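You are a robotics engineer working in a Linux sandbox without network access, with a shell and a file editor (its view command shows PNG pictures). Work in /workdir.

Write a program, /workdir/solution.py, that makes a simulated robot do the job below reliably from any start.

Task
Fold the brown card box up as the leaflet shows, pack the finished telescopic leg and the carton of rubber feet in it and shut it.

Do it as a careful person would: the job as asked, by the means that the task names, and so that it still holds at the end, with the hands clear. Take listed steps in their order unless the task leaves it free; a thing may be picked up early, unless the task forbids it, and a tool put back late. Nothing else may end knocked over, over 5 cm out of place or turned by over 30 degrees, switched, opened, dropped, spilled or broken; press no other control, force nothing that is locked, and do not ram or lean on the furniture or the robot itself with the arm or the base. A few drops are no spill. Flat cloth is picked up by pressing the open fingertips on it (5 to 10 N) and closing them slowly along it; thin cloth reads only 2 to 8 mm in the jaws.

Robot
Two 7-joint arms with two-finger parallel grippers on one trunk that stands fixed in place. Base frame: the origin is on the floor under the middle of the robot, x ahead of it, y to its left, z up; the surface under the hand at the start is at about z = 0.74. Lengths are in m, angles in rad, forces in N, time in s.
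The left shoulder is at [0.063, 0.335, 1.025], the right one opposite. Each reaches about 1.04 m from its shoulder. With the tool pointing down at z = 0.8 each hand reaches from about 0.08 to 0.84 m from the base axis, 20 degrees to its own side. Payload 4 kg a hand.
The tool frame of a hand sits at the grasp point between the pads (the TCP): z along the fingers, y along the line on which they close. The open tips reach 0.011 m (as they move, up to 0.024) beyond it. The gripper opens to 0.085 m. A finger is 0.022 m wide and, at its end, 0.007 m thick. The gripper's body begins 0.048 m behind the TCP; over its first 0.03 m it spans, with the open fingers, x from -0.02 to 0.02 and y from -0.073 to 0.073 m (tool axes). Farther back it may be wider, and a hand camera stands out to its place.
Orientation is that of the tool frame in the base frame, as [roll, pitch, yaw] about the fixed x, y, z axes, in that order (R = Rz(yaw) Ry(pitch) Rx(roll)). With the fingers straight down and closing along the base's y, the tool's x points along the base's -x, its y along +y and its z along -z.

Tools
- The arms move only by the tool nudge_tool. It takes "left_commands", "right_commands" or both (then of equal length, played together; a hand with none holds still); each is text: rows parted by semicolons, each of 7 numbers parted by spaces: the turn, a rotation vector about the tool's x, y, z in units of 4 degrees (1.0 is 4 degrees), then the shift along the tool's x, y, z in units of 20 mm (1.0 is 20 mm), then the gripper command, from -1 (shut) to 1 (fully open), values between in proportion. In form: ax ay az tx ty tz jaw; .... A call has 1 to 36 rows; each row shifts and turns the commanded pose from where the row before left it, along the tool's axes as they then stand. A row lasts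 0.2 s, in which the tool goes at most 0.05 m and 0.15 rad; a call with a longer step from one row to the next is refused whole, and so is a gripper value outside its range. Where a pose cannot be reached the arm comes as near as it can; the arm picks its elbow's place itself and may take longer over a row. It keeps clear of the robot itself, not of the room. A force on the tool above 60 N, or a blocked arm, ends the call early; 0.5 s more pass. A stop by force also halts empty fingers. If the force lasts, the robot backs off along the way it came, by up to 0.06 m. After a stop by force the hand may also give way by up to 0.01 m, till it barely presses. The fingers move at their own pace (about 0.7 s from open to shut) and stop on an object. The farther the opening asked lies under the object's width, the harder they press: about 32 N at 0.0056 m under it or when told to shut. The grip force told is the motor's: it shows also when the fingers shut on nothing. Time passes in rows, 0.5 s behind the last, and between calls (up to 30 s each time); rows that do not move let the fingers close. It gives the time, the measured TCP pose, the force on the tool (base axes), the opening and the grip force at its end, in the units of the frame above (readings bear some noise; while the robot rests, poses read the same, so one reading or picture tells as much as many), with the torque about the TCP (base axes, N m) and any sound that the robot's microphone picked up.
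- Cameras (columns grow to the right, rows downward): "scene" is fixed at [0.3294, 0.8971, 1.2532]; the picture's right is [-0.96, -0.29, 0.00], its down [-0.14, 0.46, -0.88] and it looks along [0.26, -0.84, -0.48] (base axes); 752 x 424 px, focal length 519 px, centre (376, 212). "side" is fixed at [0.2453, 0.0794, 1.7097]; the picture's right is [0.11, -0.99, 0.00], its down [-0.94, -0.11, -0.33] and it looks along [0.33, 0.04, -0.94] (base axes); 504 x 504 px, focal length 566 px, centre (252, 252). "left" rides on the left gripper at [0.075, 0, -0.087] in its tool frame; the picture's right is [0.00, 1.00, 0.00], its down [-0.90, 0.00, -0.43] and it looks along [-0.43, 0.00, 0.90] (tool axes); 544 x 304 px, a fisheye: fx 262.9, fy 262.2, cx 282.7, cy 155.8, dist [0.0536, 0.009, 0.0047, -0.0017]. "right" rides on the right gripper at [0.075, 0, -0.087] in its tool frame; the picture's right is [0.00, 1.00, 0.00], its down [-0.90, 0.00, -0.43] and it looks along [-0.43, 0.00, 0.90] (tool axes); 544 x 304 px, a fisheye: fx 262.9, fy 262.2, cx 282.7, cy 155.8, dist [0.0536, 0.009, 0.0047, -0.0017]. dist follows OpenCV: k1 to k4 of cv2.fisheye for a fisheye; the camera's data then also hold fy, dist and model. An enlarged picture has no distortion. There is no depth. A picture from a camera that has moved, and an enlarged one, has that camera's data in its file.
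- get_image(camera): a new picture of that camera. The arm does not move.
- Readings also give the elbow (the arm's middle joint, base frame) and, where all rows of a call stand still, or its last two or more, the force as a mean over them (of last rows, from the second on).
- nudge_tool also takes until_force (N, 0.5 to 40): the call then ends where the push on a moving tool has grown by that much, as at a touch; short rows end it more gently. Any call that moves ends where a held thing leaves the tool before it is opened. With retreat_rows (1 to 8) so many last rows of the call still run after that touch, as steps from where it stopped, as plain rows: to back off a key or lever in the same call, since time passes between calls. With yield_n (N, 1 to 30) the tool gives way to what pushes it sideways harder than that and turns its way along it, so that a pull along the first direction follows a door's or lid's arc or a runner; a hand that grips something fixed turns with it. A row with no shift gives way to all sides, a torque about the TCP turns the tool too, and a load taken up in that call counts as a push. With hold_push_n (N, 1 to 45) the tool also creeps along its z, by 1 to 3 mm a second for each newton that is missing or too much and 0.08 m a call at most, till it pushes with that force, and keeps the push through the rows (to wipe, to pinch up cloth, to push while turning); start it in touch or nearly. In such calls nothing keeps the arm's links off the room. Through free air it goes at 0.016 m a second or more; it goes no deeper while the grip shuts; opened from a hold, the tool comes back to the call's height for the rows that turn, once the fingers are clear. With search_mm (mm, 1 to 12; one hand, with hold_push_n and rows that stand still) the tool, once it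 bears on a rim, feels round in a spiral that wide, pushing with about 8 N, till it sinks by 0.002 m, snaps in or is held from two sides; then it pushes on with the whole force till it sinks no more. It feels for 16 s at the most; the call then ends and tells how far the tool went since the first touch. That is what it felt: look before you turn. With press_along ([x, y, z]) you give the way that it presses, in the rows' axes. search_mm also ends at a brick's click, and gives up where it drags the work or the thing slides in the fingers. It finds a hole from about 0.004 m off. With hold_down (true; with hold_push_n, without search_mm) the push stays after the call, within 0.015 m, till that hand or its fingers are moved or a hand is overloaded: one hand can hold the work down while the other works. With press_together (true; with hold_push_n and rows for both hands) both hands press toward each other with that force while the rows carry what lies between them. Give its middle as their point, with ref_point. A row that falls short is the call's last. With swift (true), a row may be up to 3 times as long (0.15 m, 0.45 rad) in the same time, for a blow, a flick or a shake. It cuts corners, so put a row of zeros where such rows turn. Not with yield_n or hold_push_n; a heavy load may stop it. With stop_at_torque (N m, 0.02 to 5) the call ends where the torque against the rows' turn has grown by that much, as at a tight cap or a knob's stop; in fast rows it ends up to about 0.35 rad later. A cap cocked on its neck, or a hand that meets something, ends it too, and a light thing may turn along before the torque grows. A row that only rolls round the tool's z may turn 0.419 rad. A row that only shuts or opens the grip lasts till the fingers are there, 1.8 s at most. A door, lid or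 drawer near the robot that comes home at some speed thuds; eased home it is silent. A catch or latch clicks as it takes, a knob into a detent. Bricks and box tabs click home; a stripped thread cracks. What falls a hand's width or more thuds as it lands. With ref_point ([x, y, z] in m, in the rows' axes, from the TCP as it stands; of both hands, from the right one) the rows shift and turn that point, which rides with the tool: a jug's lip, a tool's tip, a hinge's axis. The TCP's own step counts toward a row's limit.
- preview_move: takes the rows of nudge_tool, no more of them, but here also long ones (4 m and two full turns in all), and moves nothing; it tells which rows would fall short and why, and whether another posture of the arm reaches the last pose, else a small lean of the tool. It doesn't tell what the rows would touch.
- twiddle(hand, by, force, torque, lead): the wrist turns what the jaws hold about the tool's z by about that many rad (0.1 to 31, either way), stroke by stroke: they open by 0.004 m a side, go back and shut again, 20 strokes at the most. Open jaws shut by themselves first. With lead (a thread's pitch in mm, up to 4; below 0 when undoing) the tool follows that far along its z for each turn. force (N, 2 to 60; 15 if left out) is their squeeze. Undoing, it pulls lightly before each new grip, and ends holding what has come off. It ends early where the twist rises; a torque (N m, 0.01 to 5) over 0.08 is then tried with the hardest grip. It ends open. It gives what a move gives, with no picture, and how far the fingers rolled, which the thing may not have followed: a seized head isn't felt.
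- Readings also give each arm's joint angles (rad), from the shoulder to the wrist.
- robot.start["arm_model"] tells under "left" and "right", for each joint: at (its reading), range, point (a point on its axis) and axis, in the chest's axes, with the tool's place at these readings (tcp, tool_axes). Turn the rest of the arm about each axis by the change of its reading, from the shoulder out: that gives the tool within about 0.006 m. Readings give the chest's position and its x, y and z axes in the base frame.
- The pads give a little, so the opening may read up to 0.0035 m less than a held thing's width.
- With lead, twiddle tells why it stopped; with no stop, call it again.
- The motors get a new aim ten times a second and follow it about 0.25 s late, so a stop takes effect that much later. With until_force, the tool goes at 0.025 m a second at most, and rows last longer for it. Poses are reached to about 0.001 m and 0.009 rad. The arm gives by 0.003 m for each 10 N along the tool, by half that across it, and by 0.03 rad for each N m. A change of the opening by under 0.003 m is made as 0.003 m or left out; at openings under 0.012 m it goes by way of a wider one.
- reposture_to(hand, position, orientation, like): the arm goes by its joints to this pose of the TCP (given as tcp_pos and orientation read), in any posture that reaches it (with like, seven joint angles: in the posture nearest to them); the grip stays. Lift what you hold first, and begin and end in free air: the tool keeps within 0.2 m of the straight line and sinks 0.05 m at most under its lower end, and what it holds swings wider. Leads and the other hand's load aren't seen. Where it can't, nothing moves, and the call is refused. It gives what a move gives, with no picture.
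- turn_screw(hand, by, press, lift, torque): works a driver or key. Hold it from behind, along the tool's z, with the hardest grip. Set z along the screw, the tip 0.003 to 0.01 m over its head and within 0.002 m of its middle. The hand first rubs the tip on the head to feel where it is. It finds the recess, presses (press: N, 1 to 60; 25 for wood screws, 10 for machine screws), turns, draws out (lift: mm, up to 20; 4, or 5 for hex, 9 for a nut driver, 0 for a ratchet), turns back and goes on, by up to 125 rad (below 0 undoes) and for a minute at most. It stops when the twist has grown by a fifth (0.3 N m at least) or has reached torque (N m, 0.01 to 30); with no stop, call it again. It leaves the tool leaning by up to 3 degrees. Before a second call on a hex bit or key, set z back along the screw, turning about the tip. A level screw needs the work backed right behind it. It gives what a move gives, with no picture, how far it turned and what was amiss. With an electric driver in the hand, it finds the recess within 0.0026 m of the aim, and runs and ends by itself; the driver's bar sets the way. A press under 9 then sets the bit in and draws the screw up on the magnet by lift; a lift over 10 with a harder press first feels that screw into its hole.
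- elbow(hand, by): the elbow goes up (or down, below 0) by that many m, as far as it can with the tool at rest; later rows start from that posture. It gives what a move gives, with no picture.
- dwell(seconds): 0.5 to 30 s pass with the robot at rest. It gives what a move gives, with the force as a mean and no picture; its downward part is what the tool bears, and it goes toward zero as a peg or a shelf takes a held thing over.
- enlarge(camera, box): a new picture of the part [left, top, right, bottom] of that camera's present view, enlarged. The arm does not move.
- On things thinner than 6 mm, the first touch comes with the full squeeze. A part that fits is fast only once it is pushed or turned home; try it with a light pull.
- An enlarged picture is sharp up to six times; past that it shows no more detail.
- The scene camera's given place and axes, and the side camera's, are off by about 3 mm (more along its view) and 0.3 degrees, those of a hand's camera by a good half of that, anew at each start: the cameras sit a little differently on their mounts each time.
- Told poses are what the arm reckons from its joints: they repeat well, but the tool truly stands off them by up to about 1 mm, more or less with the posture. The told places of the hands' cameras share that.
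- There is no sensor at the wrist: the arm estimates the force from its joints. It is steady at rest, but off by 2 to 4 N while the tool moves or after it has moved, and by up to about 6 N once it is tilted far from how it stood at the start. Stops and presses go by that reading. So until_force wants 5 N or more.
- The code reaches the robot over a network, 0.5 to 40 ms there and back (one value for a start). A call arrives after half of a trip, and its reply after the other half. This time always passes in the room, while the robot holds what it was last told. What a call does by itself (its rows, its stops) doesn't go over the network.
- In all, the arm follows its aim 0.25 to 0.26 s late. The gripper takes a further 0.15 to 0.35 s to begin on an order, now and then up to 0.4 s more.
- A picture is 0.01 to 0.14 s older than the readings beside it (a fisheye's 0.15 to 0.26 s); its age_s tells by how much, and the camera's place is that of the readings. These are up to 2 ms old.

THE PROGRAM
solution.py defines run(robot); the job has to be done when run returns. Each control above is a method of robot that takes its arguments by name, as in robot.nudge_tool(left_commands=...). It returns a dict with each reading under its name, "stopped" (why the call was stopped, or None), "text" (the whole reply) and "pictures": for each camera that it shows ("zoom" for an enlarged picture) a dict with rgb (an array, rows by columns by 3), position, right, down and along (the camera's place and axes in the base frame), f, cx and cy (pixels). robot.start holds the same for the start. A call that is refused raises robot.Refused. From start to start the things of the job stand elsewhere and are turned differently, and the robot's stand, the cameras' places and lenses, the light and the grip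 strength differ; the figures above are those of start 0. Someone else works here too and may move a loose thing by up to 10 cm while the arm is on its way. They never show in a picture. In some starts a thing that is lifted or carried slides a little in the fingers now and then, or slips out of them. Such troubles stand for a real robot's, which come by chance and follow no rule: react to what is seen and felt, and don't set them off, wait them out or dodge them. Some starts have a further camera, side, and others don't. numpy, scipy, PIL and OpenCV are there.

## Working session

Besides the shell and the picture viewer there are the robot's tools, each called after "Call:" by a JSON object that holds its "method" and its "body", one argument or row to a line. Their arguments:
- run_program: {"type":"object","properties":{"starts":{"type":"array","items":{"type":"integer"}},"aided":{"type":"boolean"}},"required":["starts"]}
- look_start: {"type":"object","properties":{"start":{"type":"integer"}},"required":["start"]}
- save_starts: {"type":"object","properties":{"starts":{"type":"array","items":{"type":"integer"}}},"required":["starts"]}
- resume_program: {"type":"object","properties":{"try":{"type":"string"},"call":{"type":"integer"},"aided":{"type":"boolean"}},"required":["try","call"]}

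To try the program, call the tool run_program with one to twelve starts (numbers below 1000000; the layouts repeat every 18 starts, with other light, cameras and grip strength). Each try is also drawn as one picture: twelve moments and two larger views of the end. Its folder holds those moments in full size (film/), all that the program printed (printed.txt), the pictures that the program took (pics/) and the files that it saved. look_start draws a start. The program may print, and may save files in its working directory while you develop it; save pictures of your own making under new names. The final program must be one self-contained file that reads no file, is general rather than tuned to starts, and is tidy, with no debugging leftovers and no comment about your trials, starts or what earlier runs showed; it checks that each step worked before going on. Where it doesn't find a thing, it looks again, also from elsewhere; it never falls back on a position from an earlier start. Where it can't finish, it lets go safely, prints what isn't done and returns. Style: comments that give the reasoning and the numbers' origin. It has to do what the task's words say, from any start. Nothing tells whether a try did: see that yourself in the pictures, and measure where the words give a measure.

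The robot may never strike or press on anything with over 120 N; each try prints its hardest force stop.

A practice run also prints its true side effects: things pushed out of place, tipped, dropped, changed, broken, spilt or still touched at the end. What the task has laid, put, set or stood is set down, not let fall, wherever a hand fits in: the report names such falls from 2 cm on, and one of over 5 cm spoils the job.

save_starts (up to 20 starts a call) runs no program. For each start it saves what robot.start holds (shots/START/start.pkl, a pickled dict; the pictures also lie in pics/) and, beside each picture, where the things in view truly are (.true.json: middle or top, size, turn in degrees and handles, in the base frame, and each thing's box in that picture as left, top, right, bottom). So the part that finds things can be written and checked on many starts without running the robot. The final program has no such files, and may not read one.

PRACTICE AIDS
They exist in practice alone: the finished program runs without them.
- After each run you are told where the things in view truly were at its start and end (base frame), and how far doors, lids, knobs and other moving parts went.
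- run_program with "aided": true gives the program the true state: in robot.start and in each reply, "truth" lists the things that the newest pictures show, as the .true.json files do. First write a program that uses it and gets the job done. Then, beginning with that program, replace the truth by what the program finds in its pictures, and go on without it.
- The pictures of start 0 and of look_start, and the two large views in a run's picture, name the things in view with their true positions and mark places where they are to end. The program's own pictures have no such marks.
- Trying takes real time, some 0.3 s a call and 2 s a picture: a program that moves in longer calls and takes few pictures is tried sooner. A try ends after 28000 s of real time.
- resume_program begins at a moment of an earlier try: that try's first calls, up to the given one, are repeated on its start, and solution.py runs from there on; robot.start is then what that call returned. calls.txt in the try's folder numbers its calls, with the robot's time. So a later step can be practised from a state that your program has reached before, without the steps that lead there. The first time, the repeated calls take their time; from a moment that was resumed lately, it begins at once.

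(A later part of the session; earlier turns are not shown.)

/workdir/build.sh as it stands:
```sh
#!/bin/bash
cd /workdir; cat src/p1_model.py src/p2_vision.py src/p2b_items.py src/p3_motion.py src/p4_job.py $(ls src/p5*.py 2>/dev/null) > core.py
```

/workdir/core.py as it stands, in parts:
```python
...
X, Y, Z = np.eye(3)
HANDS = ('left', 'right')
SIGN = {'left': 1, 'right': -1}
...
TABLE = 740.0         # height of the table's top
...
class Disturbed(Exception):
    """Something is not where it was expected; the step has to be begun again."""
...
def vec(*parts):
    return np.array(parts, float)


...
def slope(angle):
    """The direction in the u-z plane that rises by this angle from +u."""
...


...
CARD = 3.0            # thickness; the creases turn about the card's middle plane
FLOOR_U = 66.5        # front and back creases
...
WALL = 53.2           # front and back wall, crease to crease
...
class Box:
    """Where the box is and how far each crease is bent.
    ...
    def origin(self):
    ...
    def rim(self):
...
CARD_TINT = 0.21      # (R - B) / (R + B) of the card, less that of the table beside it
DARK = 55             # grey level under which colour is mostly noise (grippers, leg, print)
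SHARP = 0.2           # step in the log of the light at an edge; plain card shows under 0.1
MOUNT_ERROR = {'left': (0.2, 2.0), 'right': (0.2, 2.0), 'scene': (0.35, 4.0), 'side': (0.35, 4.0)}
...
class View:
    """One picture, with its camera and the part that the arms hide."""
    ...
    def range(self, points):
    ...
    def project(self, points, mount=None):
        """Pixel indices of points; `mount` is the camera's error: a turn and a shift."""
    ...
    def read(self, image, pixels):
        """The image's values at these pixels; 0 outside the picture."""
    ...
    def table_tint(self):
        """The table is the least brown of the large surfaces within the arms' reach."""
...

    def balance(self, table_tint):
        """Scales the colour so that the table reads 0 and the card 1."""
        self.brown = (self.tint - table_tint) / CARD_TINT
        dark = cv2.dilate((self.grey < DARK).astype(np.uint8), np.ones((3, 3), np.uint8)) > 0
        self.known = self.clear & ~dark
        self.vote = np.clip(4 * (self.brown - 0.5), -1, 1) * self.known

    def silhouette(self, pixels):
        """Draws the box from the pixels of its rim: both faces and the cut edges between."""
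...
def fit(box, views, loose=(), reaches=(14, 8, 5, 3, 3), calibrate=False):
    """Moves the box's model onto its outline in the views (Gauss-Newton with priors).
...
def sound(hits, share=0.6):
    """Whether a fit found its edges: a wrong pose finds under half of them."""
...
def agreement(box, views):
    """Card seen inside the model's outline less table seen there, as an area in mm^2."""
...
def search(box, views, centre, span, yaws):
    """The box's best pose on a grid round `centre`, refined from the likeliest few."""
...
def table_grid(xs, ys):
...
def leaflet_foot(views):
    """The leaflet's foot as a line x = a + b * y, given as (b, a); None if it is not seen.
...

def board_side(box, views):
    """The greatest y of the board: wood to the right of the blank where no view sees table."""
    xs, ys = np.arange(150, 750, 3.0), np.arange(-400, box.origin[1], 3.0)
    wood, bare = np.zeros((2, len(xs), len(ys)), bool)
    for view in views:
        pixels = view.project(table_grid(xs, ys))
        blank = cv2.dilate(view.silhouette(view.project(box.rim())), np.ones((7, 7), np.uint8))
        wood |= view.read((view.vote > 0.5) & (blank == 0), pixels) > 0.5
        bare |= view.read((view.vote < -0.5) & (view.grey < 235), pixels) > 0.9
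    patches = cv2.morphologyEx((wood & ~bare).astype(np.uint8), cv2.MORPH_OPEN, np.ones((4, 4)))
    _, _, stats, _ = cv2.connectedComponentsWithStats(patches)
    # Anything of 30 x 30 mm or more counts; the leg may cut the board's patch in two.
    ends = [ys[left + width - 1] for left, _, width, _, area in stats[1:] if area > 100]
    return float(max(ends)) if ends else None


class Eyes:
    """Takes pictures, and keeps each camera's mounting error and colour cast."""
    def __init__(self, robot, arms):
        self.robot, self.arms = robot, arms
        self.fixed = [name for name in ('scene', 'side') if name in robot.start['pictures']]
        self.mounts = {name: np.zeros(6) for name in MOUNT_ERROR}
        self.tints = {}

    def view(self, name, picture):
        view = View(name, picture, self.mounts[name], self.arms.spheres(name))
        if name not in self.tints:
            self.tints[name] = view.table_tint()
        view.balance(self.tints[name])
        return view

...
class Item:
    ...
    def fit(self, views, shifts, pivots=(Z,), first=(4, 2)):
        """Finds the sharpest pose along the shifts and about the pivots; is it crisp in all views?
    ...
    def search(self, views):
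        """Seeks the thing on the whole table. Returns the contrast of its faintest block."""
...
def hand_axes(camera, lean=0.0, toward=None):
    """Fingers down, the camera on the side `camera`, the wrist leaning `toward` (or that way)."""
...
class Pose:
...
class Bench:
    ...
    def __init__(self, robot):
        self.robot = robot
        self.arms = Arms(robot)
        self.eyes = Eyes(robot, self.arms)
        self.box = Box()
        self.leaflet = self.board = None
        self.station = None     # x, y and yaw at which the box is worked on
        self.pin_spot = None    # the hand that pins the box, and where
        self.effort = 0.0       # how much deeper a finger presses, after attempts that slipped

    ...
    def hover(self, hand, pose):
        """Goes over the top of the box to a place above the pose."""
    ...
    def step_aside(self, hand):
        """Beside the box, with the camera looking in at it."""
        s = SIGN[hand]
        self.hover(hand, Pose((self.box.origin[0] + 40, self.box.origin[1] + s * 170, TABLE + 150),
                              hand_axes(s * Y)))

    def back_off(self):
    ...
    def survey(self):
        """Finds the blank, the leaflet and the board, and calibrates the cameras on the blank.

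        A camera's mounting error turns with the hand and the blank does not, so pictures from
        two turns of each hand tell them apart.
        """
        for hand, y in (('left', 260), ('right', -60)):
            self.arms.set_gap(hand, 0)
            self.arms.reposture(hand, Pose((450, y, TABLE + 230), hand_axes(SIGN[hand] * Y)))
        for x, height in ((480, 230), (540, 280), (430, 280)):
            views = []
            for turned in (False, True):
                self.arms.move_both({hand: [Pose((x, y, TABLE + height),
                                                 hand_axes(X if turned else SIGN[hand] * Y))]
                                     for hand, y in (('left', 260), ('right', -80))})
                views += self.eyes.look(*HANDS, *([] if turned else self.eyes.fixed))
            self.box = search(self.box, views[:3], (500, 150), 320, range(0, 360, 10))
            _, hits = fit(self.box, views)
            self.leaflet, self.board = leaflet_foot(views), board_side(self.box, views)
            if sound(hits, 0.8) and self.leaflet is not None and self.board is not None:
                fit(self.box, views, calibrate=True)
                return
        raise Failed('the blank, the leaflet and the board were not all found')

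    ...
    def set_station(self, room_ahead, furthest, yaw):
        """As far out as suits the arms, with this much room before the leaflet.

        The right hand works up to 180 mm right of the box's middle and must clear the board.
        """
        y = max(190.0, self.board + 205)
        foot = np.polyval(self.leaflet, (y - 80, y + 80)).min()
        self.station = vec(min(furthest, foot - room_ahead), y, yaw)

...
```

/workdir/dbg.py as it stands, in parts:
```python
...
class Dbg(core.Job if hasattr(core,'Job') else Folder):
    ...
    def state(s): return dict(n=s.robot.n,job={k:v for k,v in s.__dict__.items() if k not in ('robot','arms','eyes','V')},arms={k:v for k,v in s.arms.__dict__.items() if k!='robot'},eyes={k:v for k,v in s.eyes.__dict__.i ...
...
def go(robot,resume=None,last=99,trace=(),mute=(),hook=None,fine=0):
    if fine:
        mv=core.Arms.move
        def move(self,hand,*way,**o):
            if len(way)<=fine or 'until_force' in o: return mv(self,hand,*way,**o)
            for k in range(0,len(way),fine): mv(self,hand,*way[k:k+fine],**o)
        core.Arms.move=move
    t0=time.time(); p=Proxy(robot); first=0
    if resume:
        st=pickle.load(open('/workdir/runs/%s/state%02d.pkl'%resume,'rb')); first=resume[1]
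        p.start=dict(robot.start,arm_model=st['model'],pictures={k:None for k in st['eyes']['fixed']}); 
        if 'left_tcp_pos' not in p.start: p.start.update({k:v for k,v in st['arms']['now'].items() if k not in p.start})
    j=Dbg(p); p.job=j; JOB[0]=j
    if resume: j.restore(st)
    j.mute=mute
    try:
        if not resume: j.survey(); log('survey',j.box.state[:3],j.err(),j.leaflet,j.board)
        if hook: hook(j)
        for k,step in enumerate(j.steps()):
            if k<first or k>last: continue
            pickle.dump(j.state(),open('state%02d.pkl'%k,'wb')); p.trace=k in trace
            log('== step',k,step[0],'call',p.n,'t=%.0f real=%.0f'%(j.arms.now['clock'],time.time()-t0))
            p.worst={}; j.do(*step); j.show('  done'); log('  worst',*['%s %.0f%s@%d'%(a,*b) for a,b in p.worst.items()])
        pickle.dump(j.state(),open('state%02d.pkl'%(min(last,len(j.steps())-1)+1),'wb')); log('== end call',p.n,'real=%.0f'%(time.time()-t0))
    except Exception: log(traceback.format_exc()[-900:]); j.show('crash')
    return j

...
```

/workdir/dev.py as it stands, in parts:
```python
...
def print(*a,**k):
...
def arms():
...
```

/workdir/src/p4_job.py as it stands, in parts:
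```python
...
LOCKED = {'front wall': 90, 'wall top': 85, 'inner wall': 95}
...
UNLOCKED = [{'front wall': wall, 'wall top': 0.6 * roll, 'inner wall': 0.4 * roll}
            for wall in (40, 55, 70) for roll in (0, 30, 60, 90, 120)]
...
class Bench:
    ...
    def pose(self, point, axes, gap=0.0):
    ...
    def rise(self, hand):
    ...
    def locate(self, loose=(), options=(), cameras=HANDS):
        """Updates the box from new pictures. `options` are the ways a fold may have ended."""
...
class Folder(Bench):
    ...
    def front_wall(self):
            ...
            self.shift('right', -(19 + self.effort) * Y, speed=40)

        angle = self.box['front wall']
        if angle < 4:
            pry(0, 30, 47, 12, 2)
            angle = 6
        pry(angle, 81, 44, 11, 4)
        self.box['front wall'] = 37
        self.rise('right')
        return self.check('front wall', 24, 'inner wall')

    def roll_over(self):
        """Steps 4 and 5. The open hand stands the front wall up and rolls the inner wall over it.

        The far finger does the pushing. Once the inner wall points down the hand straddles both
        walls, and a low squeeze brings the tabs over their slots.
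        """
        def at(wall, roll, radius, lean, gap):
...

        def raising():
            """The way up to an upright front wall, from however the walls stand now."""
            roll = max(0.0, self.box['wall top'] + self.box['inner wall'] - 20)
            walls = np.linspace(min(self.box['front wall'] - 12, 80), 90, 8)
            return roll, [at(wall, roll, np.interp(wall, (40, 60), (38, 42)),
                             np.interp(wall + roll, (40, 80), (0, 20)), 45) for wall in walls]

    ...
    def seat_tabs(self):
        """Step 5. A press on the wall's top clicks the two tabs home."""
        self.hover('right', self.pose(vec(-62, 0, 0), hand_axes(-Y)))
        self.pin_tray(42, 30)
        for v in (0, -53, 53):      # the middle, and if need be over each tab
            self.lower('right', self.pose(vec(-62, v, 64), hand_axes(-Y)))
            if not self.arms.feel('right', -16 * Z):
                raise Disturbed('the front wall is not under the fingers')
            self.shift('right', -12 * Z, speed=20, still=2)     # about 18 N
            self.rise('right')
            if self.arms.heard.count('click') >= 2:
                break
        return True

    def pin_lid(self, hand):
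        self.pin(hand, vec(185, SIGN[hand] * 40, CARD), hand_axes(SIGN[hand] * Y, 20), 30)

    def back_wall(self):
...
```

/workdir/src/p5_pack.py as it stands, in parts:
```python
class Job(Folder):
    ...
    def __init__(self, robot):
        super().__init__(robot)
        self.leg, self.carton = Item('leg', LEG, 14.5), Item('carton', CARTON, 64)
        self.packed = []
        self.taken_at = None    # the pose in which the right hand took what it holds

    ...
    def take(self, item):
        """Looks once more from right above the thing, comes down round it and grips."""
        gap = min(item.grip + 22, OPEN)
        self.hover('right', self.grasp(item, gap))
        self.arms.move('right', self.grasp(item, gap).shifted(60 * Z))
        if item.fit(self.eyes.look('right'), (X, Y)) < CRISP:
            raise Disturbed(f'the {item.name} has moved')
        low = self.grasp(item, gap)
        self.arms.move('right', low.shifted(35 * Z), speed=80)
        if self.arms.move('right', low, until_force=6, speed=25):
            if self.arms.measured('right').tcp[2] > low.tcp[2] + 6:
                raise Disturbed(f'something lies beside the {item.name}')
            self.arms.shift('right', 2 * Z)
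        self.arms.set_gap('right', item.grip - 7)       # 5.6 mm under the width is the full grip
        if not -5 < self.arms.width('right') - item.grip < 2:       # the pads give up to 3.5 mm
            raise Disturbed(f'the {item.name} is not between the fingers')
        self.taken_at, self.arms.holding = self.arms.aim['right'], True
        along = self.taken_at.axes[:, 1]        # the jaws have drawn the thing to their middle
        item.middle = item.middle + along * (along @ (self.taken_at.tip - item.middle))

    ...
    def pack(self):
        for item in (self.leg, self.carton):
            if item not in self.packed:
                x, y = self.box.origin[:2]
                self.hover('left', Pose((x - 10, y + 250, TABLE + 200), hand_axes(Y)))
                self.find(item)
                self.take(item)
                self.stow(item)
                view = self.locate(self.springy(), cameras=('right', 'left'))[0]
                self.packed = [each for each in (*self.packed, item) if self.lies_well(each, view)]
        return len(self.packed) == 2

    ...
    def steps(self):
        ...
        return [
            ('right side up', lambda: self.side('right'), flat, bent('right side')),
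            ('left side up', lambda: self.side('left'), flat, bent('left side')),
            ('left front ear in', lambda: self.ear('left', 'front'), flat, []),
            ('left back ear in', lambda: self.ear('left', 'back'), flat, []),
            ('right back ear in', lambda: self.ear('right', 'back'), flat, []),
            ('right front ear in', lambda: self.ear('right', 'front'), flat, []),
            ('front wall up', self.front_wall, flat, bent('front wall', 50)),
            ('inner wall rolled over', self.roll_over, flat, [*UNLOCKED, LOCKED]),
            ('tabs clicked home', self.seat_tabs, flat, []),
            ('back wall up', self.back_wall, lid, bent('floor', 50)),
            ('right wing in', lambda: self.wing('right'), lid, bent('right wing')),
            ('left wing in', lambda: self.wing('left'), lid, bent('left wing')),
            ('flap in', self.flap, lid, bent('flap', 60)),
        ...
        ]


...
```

```bash
cd /workdir; cat vt.py; cat > t_loc.py <<'E'
import sys,pickle,glob
from core import *
def load(p):
    d=pickle.load(open(p,'rb')); V=[]
    for name,cam,mount,clear,tint in d['views']:
        v=View(name,cam,mount,[]); v.clear=np.unpackbits(clear)[:v.grey.size].reshape(v.grey.shape)>0; v.balance(tint); V.append(v)
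    return d,V
def mk(state):
    b=Box(); b.state[:]=state; return b
def show(V,boxes,out='v1.png'):
    ims=[]
    for v in V:
        im=np.asarray(v.camera['rgb']).copy(); vt=np.dstack([128+100*v.vote]*3).astype(np.uint8)
        for b,c in zip(boxes,[(255,0,0),(0,255,0),(0,0,255)]):
            m=v.silhouette(v.project(b.rim())); cs,_=cv2.findContours(m,cv2.RETR_LIST,cv2.CHAIN_APPROX_NONE)
            for i in (im,vt): cv2.drawContours(i,cs,-1,c,1)
        ims.append(cv2.resize(np.hstack([im,vt]),(1100,int(1100*im.shape[0]/im.shape[1]/2))))
    cv2.imwrite(out,np.vstack(ims)[...,::-1])
if __name__=='__main__':
    d,V=load(sys.argv[1]); show(V,[mk(d['before']),mk(d['after'])])
    for s in ('before','after'): print(s,[round(agreement(mk(d[s]),[v])) for v in V])
E
python t_loc.py runs/061_start8/loc501.pkl
```

```text
"""offline vision helpers"""
import pickle,json,time,sys,numpy as np,cv2
from core import *
from PIL import Image
np.set_printoptions(precision=2,suppress=True,linewidth=200)
PIV={'left side':(0,96.5),'right side':(0,-96.5),'back wall':(66.5,0),'front wall':(-66.5,0)}
def truth_start(n):
    T={}
    for cam in ('scene','side','left','right'):
        d=json.load(open(f'/workdir/shots/{n}/pics/000_{cam}.true.json')); d=d if isinstance(d,list) else d['things']
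        for t in d: T[t['name'].replace('brown card box ','')]=t
    return T
def true_pose(T):
    b=T['brown card box']; a=np.radians(b['yaw']+90); c=np.array(b['centre'][:2])*1000
    piv=dict(PIV)
    if all(abs(T[k]['now'])<.5 for k in ('back wall','lid') if k in T): piv.update({'lid':(119.7,0),'lid flap':(242.5,0)})
    m=[(piv[n],np.array(T[n]['pivot'][:2])*1000) for n in piv if n in T]+[((0,0),c)]
    if len(m)>=3:
        A=np.array([x[0] for x in m]); Q=np.array([x[1] for x in m]); am,qm=A.mean(0),Q.mean(0); A=A-am; Q=Q-qm
        a=np.arctan2((A[:,0]*Q[:,1]-A[:,1]*Q[:,0]).sum(),(A*Q).sum()); c=qm-turn(Z,np.degrees(a))[:2,:2]@am
    return np.array([*c,np.degrees(a)])
def draw(box,views,name='/workdir/v1.png',S=1.4,cols=2):
    ims=[]
    for v in views:
        im=cv2.resize(np.asarray(v.camera['rgb']).copy(),None,fx=S,fy=S,interpolation=cv2.INTER_CUBIC)
        k=cv2.resize((~v.known).astype(np.uint8),im.shape[1::-1])>0; im[k]=im[k]*0.7+np.array([0,0,60])
        rim=box.rim(); f,i,n=v.outline(rim); P=rim[f,i]; q=v.project(P); sc=v.camera['f']/v.range(P)
        if len(i):
            m=v.find_edges(q,n,np.maximum(3*sc,3))
            for a,b,s in zip(q,m,sc): cv2.circle(im,tuple(int(x) for x in ((a+.5)*S-.5)*8),10,(0,200,0) if abs(b)<max(2*s,1.5) else (255,0,0),-1,shift=3)
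        ims.append(im)
    w=max(i.shape[1] for i in ims); rows=[]
    for r in range(0,len(ims),cols):
        h=max(i.shape[0] for i in ims[r:r+cols]); M=np.zeros((h,w*cols,3),np.uint8)
        for k,i in enumerate(ims[r:r+cols]): M[:i.shape[0],k*w:k*w+i.shape[1]]=i
        rows.append(M)
    Image.fromarray(np.vstack(rows)).save(name)
def loadloc(f):
    d=pickle.load(open(f,'rb')); V=[]
    for name,cam,mount,clear,tint in d['views']:
        v=View(name,cam,mount,[]); v.clear=np.unpackbits(clear)[:v.grey.size].reshape(v.grey.shape)>0; v.balance(tint); V.append(v)
    b=Box(); b.state[:]=d['before']; a=Box(); a.state[:]=d['after']
    return d,V,b,a
if __name__=='__main__':
    d,V,b,a=loadloc(sys.argv[1]); draw(b if 'b' in sys.argv[2:] else a,V,S=1.15,cols=2)
before [9611, 3320, 21697]
after [9360, 3426, 23556]
```

View /workdir/v1.png

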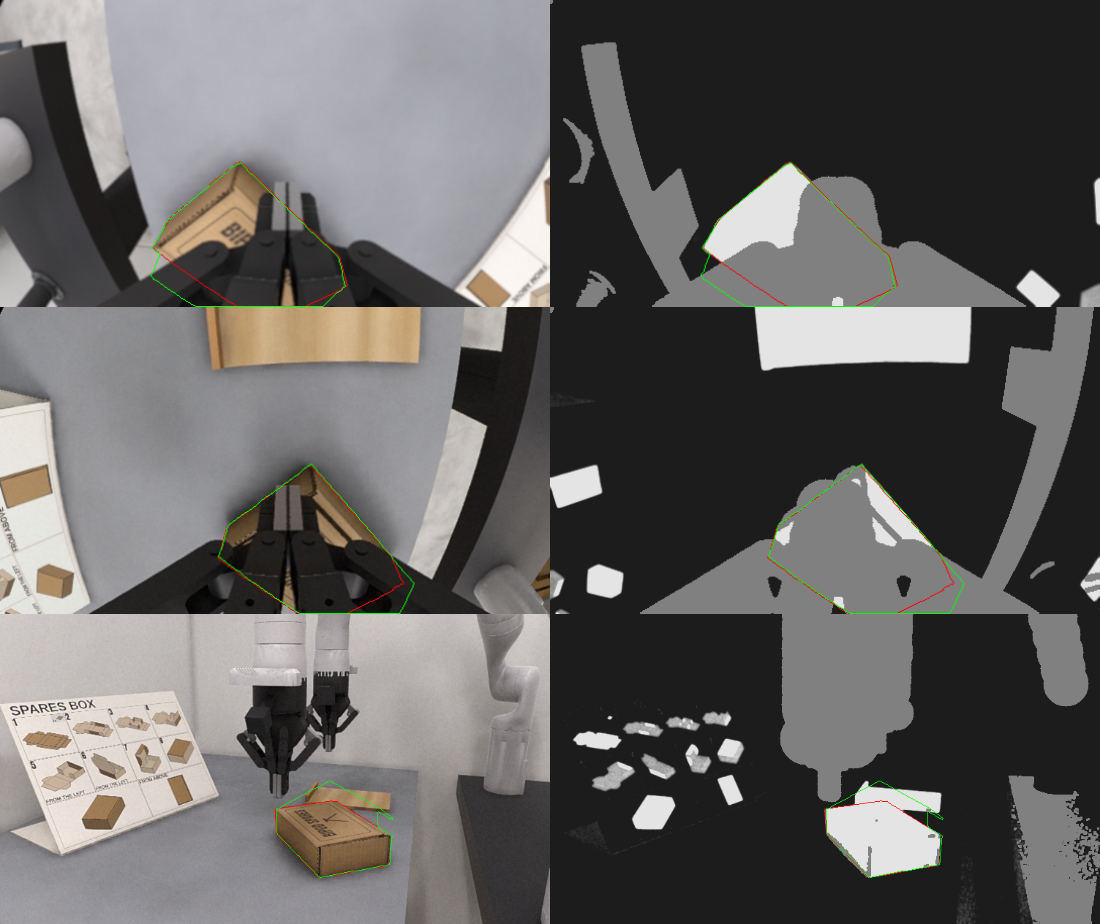

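```bash
cd /workdir
python - <<'E'
import re
p='src/p2_vision.py'; s=open(p).read()
s=s.replace('''    def balance(self, table_tint):
        """Scales the colour so that the table reads 0 and the card 1."""
        self.brown = (self.tint - table_tint) / CARD_TINT
        dark = cv2.dilate((self.grey < DARK).astype(np.uint8), np.ones((3, 3), np.uint8)) > 0
        self.known = self.clear & ~dark
''','''    def balance(self, table_tint, board=None):
        """Scales the colour so that the table reads 0 and the card 1.

        Wood is as brown as card, so brown tells nothing where the board may show.
        """
        self.brown = (self.tint - table_tint) / CARD_TINT
        unknown = self.grey < DARK
        if board is not None:
            pixels = self.project(np.vstack([board, board + BOARD_HEIGHT * Z])).astype(np.int32)
            wood = cv2.fillConvexPoly(np.zeros(unknown.shape, np.uint8), cv2.convexHull(pixels), 1)
            unknown |= (cv2.dilate(wood, np.ones((9, 9), np.uint8)) > 0) & (self.brown > 0.4)
        unknown = cv2.dilate(unknown.astype(np.uint8), np.ones((3, 3), np.uint8)) > 0
        self.known = self.clear & ~unknown
''')
s=s.replace('''SHARP = 0.2 ''','''BOARD_HEIGHT = 32.0   # of the order board with its rail, or with the things on it
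SHARP = 0.2 ''')
s=s.replace('''def board_side(box, views):
    """The greatest y of the board: wood to the right of the blank where no view sees table."""''','''def board_points(box, views):
    """The board's places on the table: wood to the right of the blank where no view sees table."""''')
s=s.replace('''    _, _, stats, _ = cv2.connectedComponentsWithStats(patches)
    # Anything of 30 x 30 mm or more counts; the leg may cut the board's patch in two.
    ends = [ys[left + width - 1] for left, _, width, _, area in stats[1:] if area > 100]
    return float(max(ends)) if ends else None
''','''    _, labels, stats, _ = cv2.connectedComponentsWithStats(patches)
    # Anything of 30 x 30 mm or more counts; the leg may cut the board's patch in two.
    large = (labels > 0) & (stats[labels, cv2.CC_STAT_AREA] > 100)
    return table_grid(xs, ys)[large] if large.any() else None
''')
s=s.replace('''        self.tints = {}

''','''        self.tints, self.board = {}, None

''')
s=s.replace("view.balance(self.tints[name])","view.balance(self.tints[name], self.board)")
open(p,'w').write(s)
p='src/p4_job.py'; s=open(p).read()
s=s.replace('''            self.leaflet, self.board = leaflet_foot(views), board_side(self.box, views)
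            if sound(hits, 0.8) and self.leaflet is not None and self.board is not None:
                fit(self.box, views, calibrate=True)
''','''            self.leaflet, board = leaflet_foot(views), board_points(self.box, views)
            if sound(hits, 0.8) and self.leaflet is not None and board is not None:
                fit(self.box, views, calibrate=True)
                self.eyes.board, self.board_y = board, board[:, 1].max()
''')
s=s.replace("        self.leaflet = self.board = None\n","        self.leaflet = None     # its foot, as a line\n        self.board_y = None     # the board's left limit\n")
s=s.replace("self.board + ","self.board_y + ")
s=s.replace('''        """Beside the box, with the camera looking in at it."""
        s = SIGN[hand]
        self.hover(hand, Pose((self.box.origin[0] + 40, self.box.origin[1] + s * 170, TABLE + 150),
                              hand_axes(s * Y)))
''','''        """Beside the box, where the camera sees it past the fingers."""
        self.hover(hand, Pose(self.box.origin + (-30, SIGN[hand] * 180, 170), hand_axes(X)))
''')
open(p,'w').write(s)
E
sed -i 's/j.leaflet,j.board)/j.leaflet,j.board_y)/' dbg.py; ./build.sh
cat > t_board.py <<'E'
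import pickle,glob
from core import *
ims=[]
for f in sorted(glob.glob('runs/041_start*/survey.pkl')):
    L,t0,t1=pickle.load(open(f,'rb')); V=[]; tints={}
    for name,pic,sp in L[3:]:
        v=View(name,pic,np.zeros(6),sp); tints.setdefault(name,v.table_tint()); v.balance(tints[name]); V.append(v)
    b=search(Box(),V[:3],(500,150),320,range(0,360,10)); fit(b,V); P=board_points(b,V)
    print(f,len(P),P.min(0),P.max(0))
    v=V[2]; v.balance(tints['scene'],P); im=np.asarray(v.camera['rgb']).copy(); im[~v.known]=im[~v.known]*0.5+np.array([0,0,120]); ims.append(im[120:400,330:730])
cv2.imwrite('v1.png',np.vstack([np.hstack(ims[i:i+3]) for i in (0,3,6,9)])[...,::-1])
E
python t_board.py
```

```text
runs/041_start0/survey.pkl 2699 [ 444. -244.  740.] [669.   8. 740.]
runs/041_start1/survey.pkl 2026 [ 360. -217.  740.] [582. -37. 740.]
runs/041_start10/survey.pkl 2333 [ 294. -271.  740.] [507. -46. 740.]
runs/041_start11/survey.pkl 2578 [ 336. -289.  740.] [510. -58. 740.]
runs/041_start12/survey.pkl 2585 [ 336. -283.  740.] [531. -49. 740.]
runs/041_start2/survey.pkl 2825 [ 468. -355.  740.] [ 714. -100.  740.]
runs/041_start3/survey.pkl 2486 [ 303. -292.  740.] [438. -91. 740.]
runs/041_start4/survey.pkl 2625 [ 372. -271.  740.] [546. -46. 740.]
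runs/041_start5/survey.pkl 2040 [ 303. -166.  740.] [510. -31. 740.]
runs/041_start6/survey.pkl 2109 [ 348. -214.  740.] [570.   5. 740.]
runs/041_start7/survey.pkl 2653 [ 270. -307.  740.] [432. -82. 740.]
runs/041_start9/survey.pkl 1973 [ 243. -211.  740.] [408.   8. 740.]
```

View /workdir/v1.png

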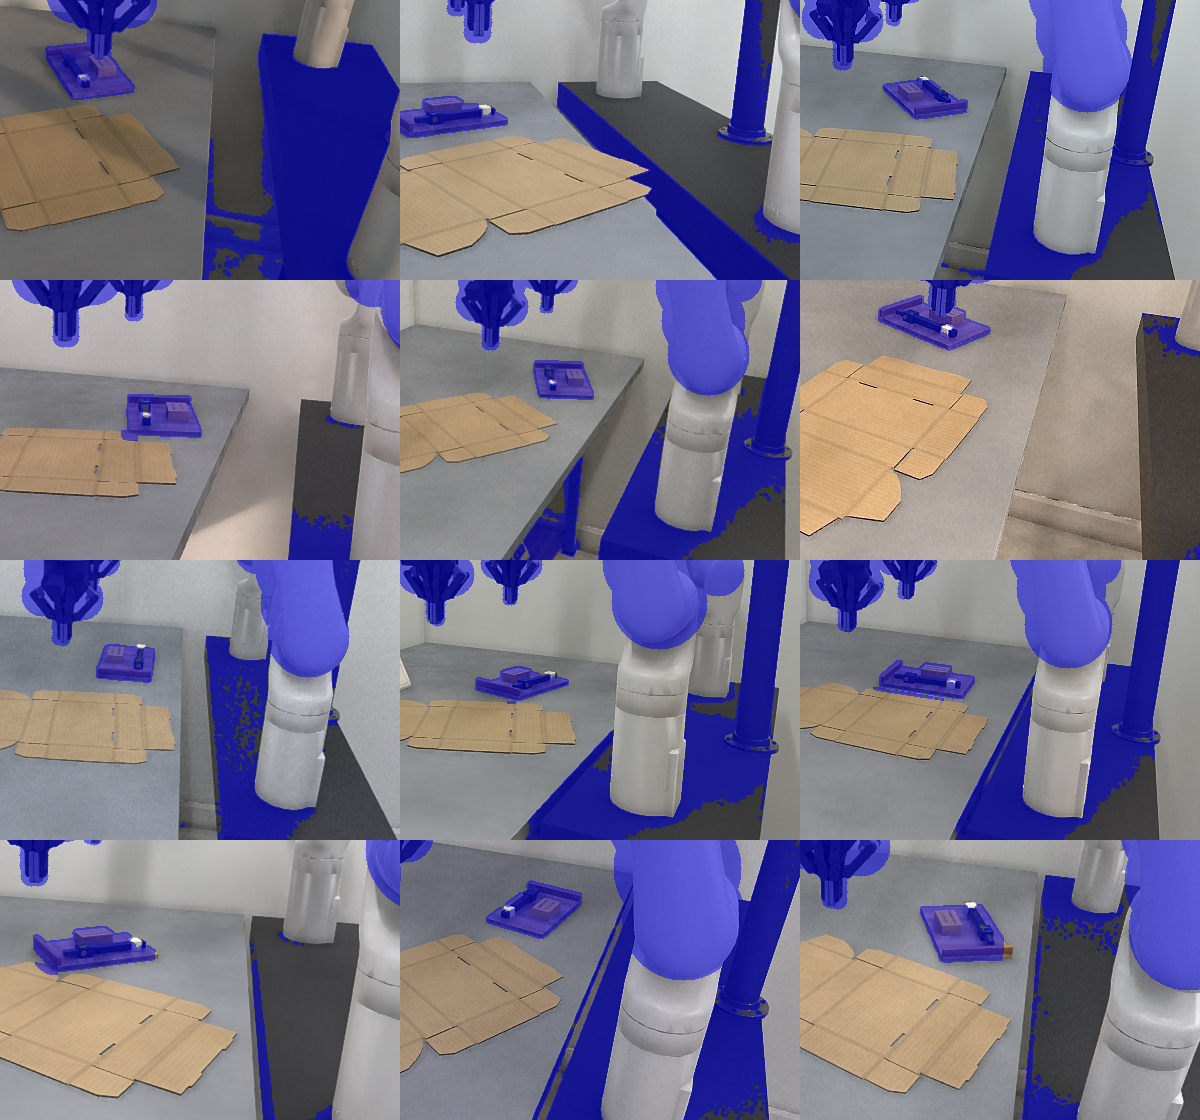

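```bash
cd /workdir; python - <<'E'
p='src/p4_job.py'; s=open(p).read()
s=s.replace('''        def raising():
            """The way up to an upright front wall, from however the walls stand now."""
            roll = max(0.0, self.box['wall top'] + self.box['inner wall'] - 20)
            walls = np.linspace(min(self.box['front wall'] - 12, 80), 90, 8)
            return roll,''','''        def behind(wall):
            """The near finger is behind the front wall's top, the far one past the inner wall."""
            top = vec(-FLOOR_U - CARD, 0, CARD / 2) + WALL * slope(180 - wall)
            return self.pose(top - 14 * slope(110) + 35 * slope(20), hand_axes(-Y, 20, -X), 70)

        def raising():
            """The way up to an upright front wall, from however the walls stand now."""
            roll = max(0.0, self.box['wall top'] + self.box['inner wall'] - 20)
            walls = np.linspace(min(self.box['front wall'] - 12, 80), 90, 8)
            if roll > 55:       # rolled before: a push on the inner wall would lay both down
                return 90, [behind(wall - 6) for wall in walls]
            return roll,''')
s=s.replace('''        self.rise('right')
        self.locate((), UNLOCKED, (*HANDS, 'scene'))
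        return self.box['front wall'] > 84

''','''        self.rise('right')
        return self.front_stands()

    def front_stands(self):
        """The front wall stays upright only while the tabs are in their slots."""
        self.locate((), UNLOCKED, (*HANDS, 'scene'))
        return self.box['front wall'] > 84

''')
s=s.replace('''            if self.arms.heard.count('click') >= 2:
                break
        return True
''','''            if self.arms.heard.count('click') >= 2:
                break
        return self.front_stands()

    def lock_front(self):
        return (self.box['front wall'] > 84 or self.roll_over()) and self.seat_tabs()
''')
open(p,'w').write(s)
p='src/p5_pack.py'; s=open(p).read()
s=s.replace('''            ('inner wall rolled over', self.roll_over, flat, [*UNLOCKED, LOCKED]),
            ('tabs clicked home', self.seat_tabs, flat, []),
''','''            ('inner wall rolled over and locked', self.lock_front, flat, [*UNLOCKED, LOCKED]),
''')
s=s.replace('''        self.packed = []
''','''        self.items, self.packed = [self.leg, self.carton], []
''')
s=s.replace('''                raise Disturbed(f'something lies beside''','''                self.items.reverse()        # taking the other thing first may make room
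                raise Disturbed(f'something lies beside''')
s=s.replace("        for item in (self.leg, self.carton):\n            if item not in","        for item in self.items:\n            if item not in")
open(p,'w').write(s)
E
./build.sh
cat >> dbg.py <<'E'

def startno(): return int(os.getcwd().split('start')[-1].split('_')[0].split('/')[0])
def inject_sprung():
    """first roll-over attempt omits the low squeeze"""
    sq=Dbg.squeeze; n=[0]
    def squeeze(j,hand,*way,**o):
        if len(way)==5 and o.get('still')==2:
            n[0]+=1
            if n[0]<=3: return
        if n[0]==3 and len(way)==1 and n.__len__()<3: n.append(0); return
        return sq(j,hand,*way,**o)
    Dbg.squeeze=squeeze
E
cat > solution.py <<'E'
import sys; sys.path.insert(0,'/workdir')
import dbg
def run(robot):
    n=dbg.startno()
    if n in (20,21): dbg.inject_sprung()
    dbg.go(robot,mute=('ear','side','wing'),trace=(7,) if n in (20,21) else ())
E
```

```text
(no output)
```

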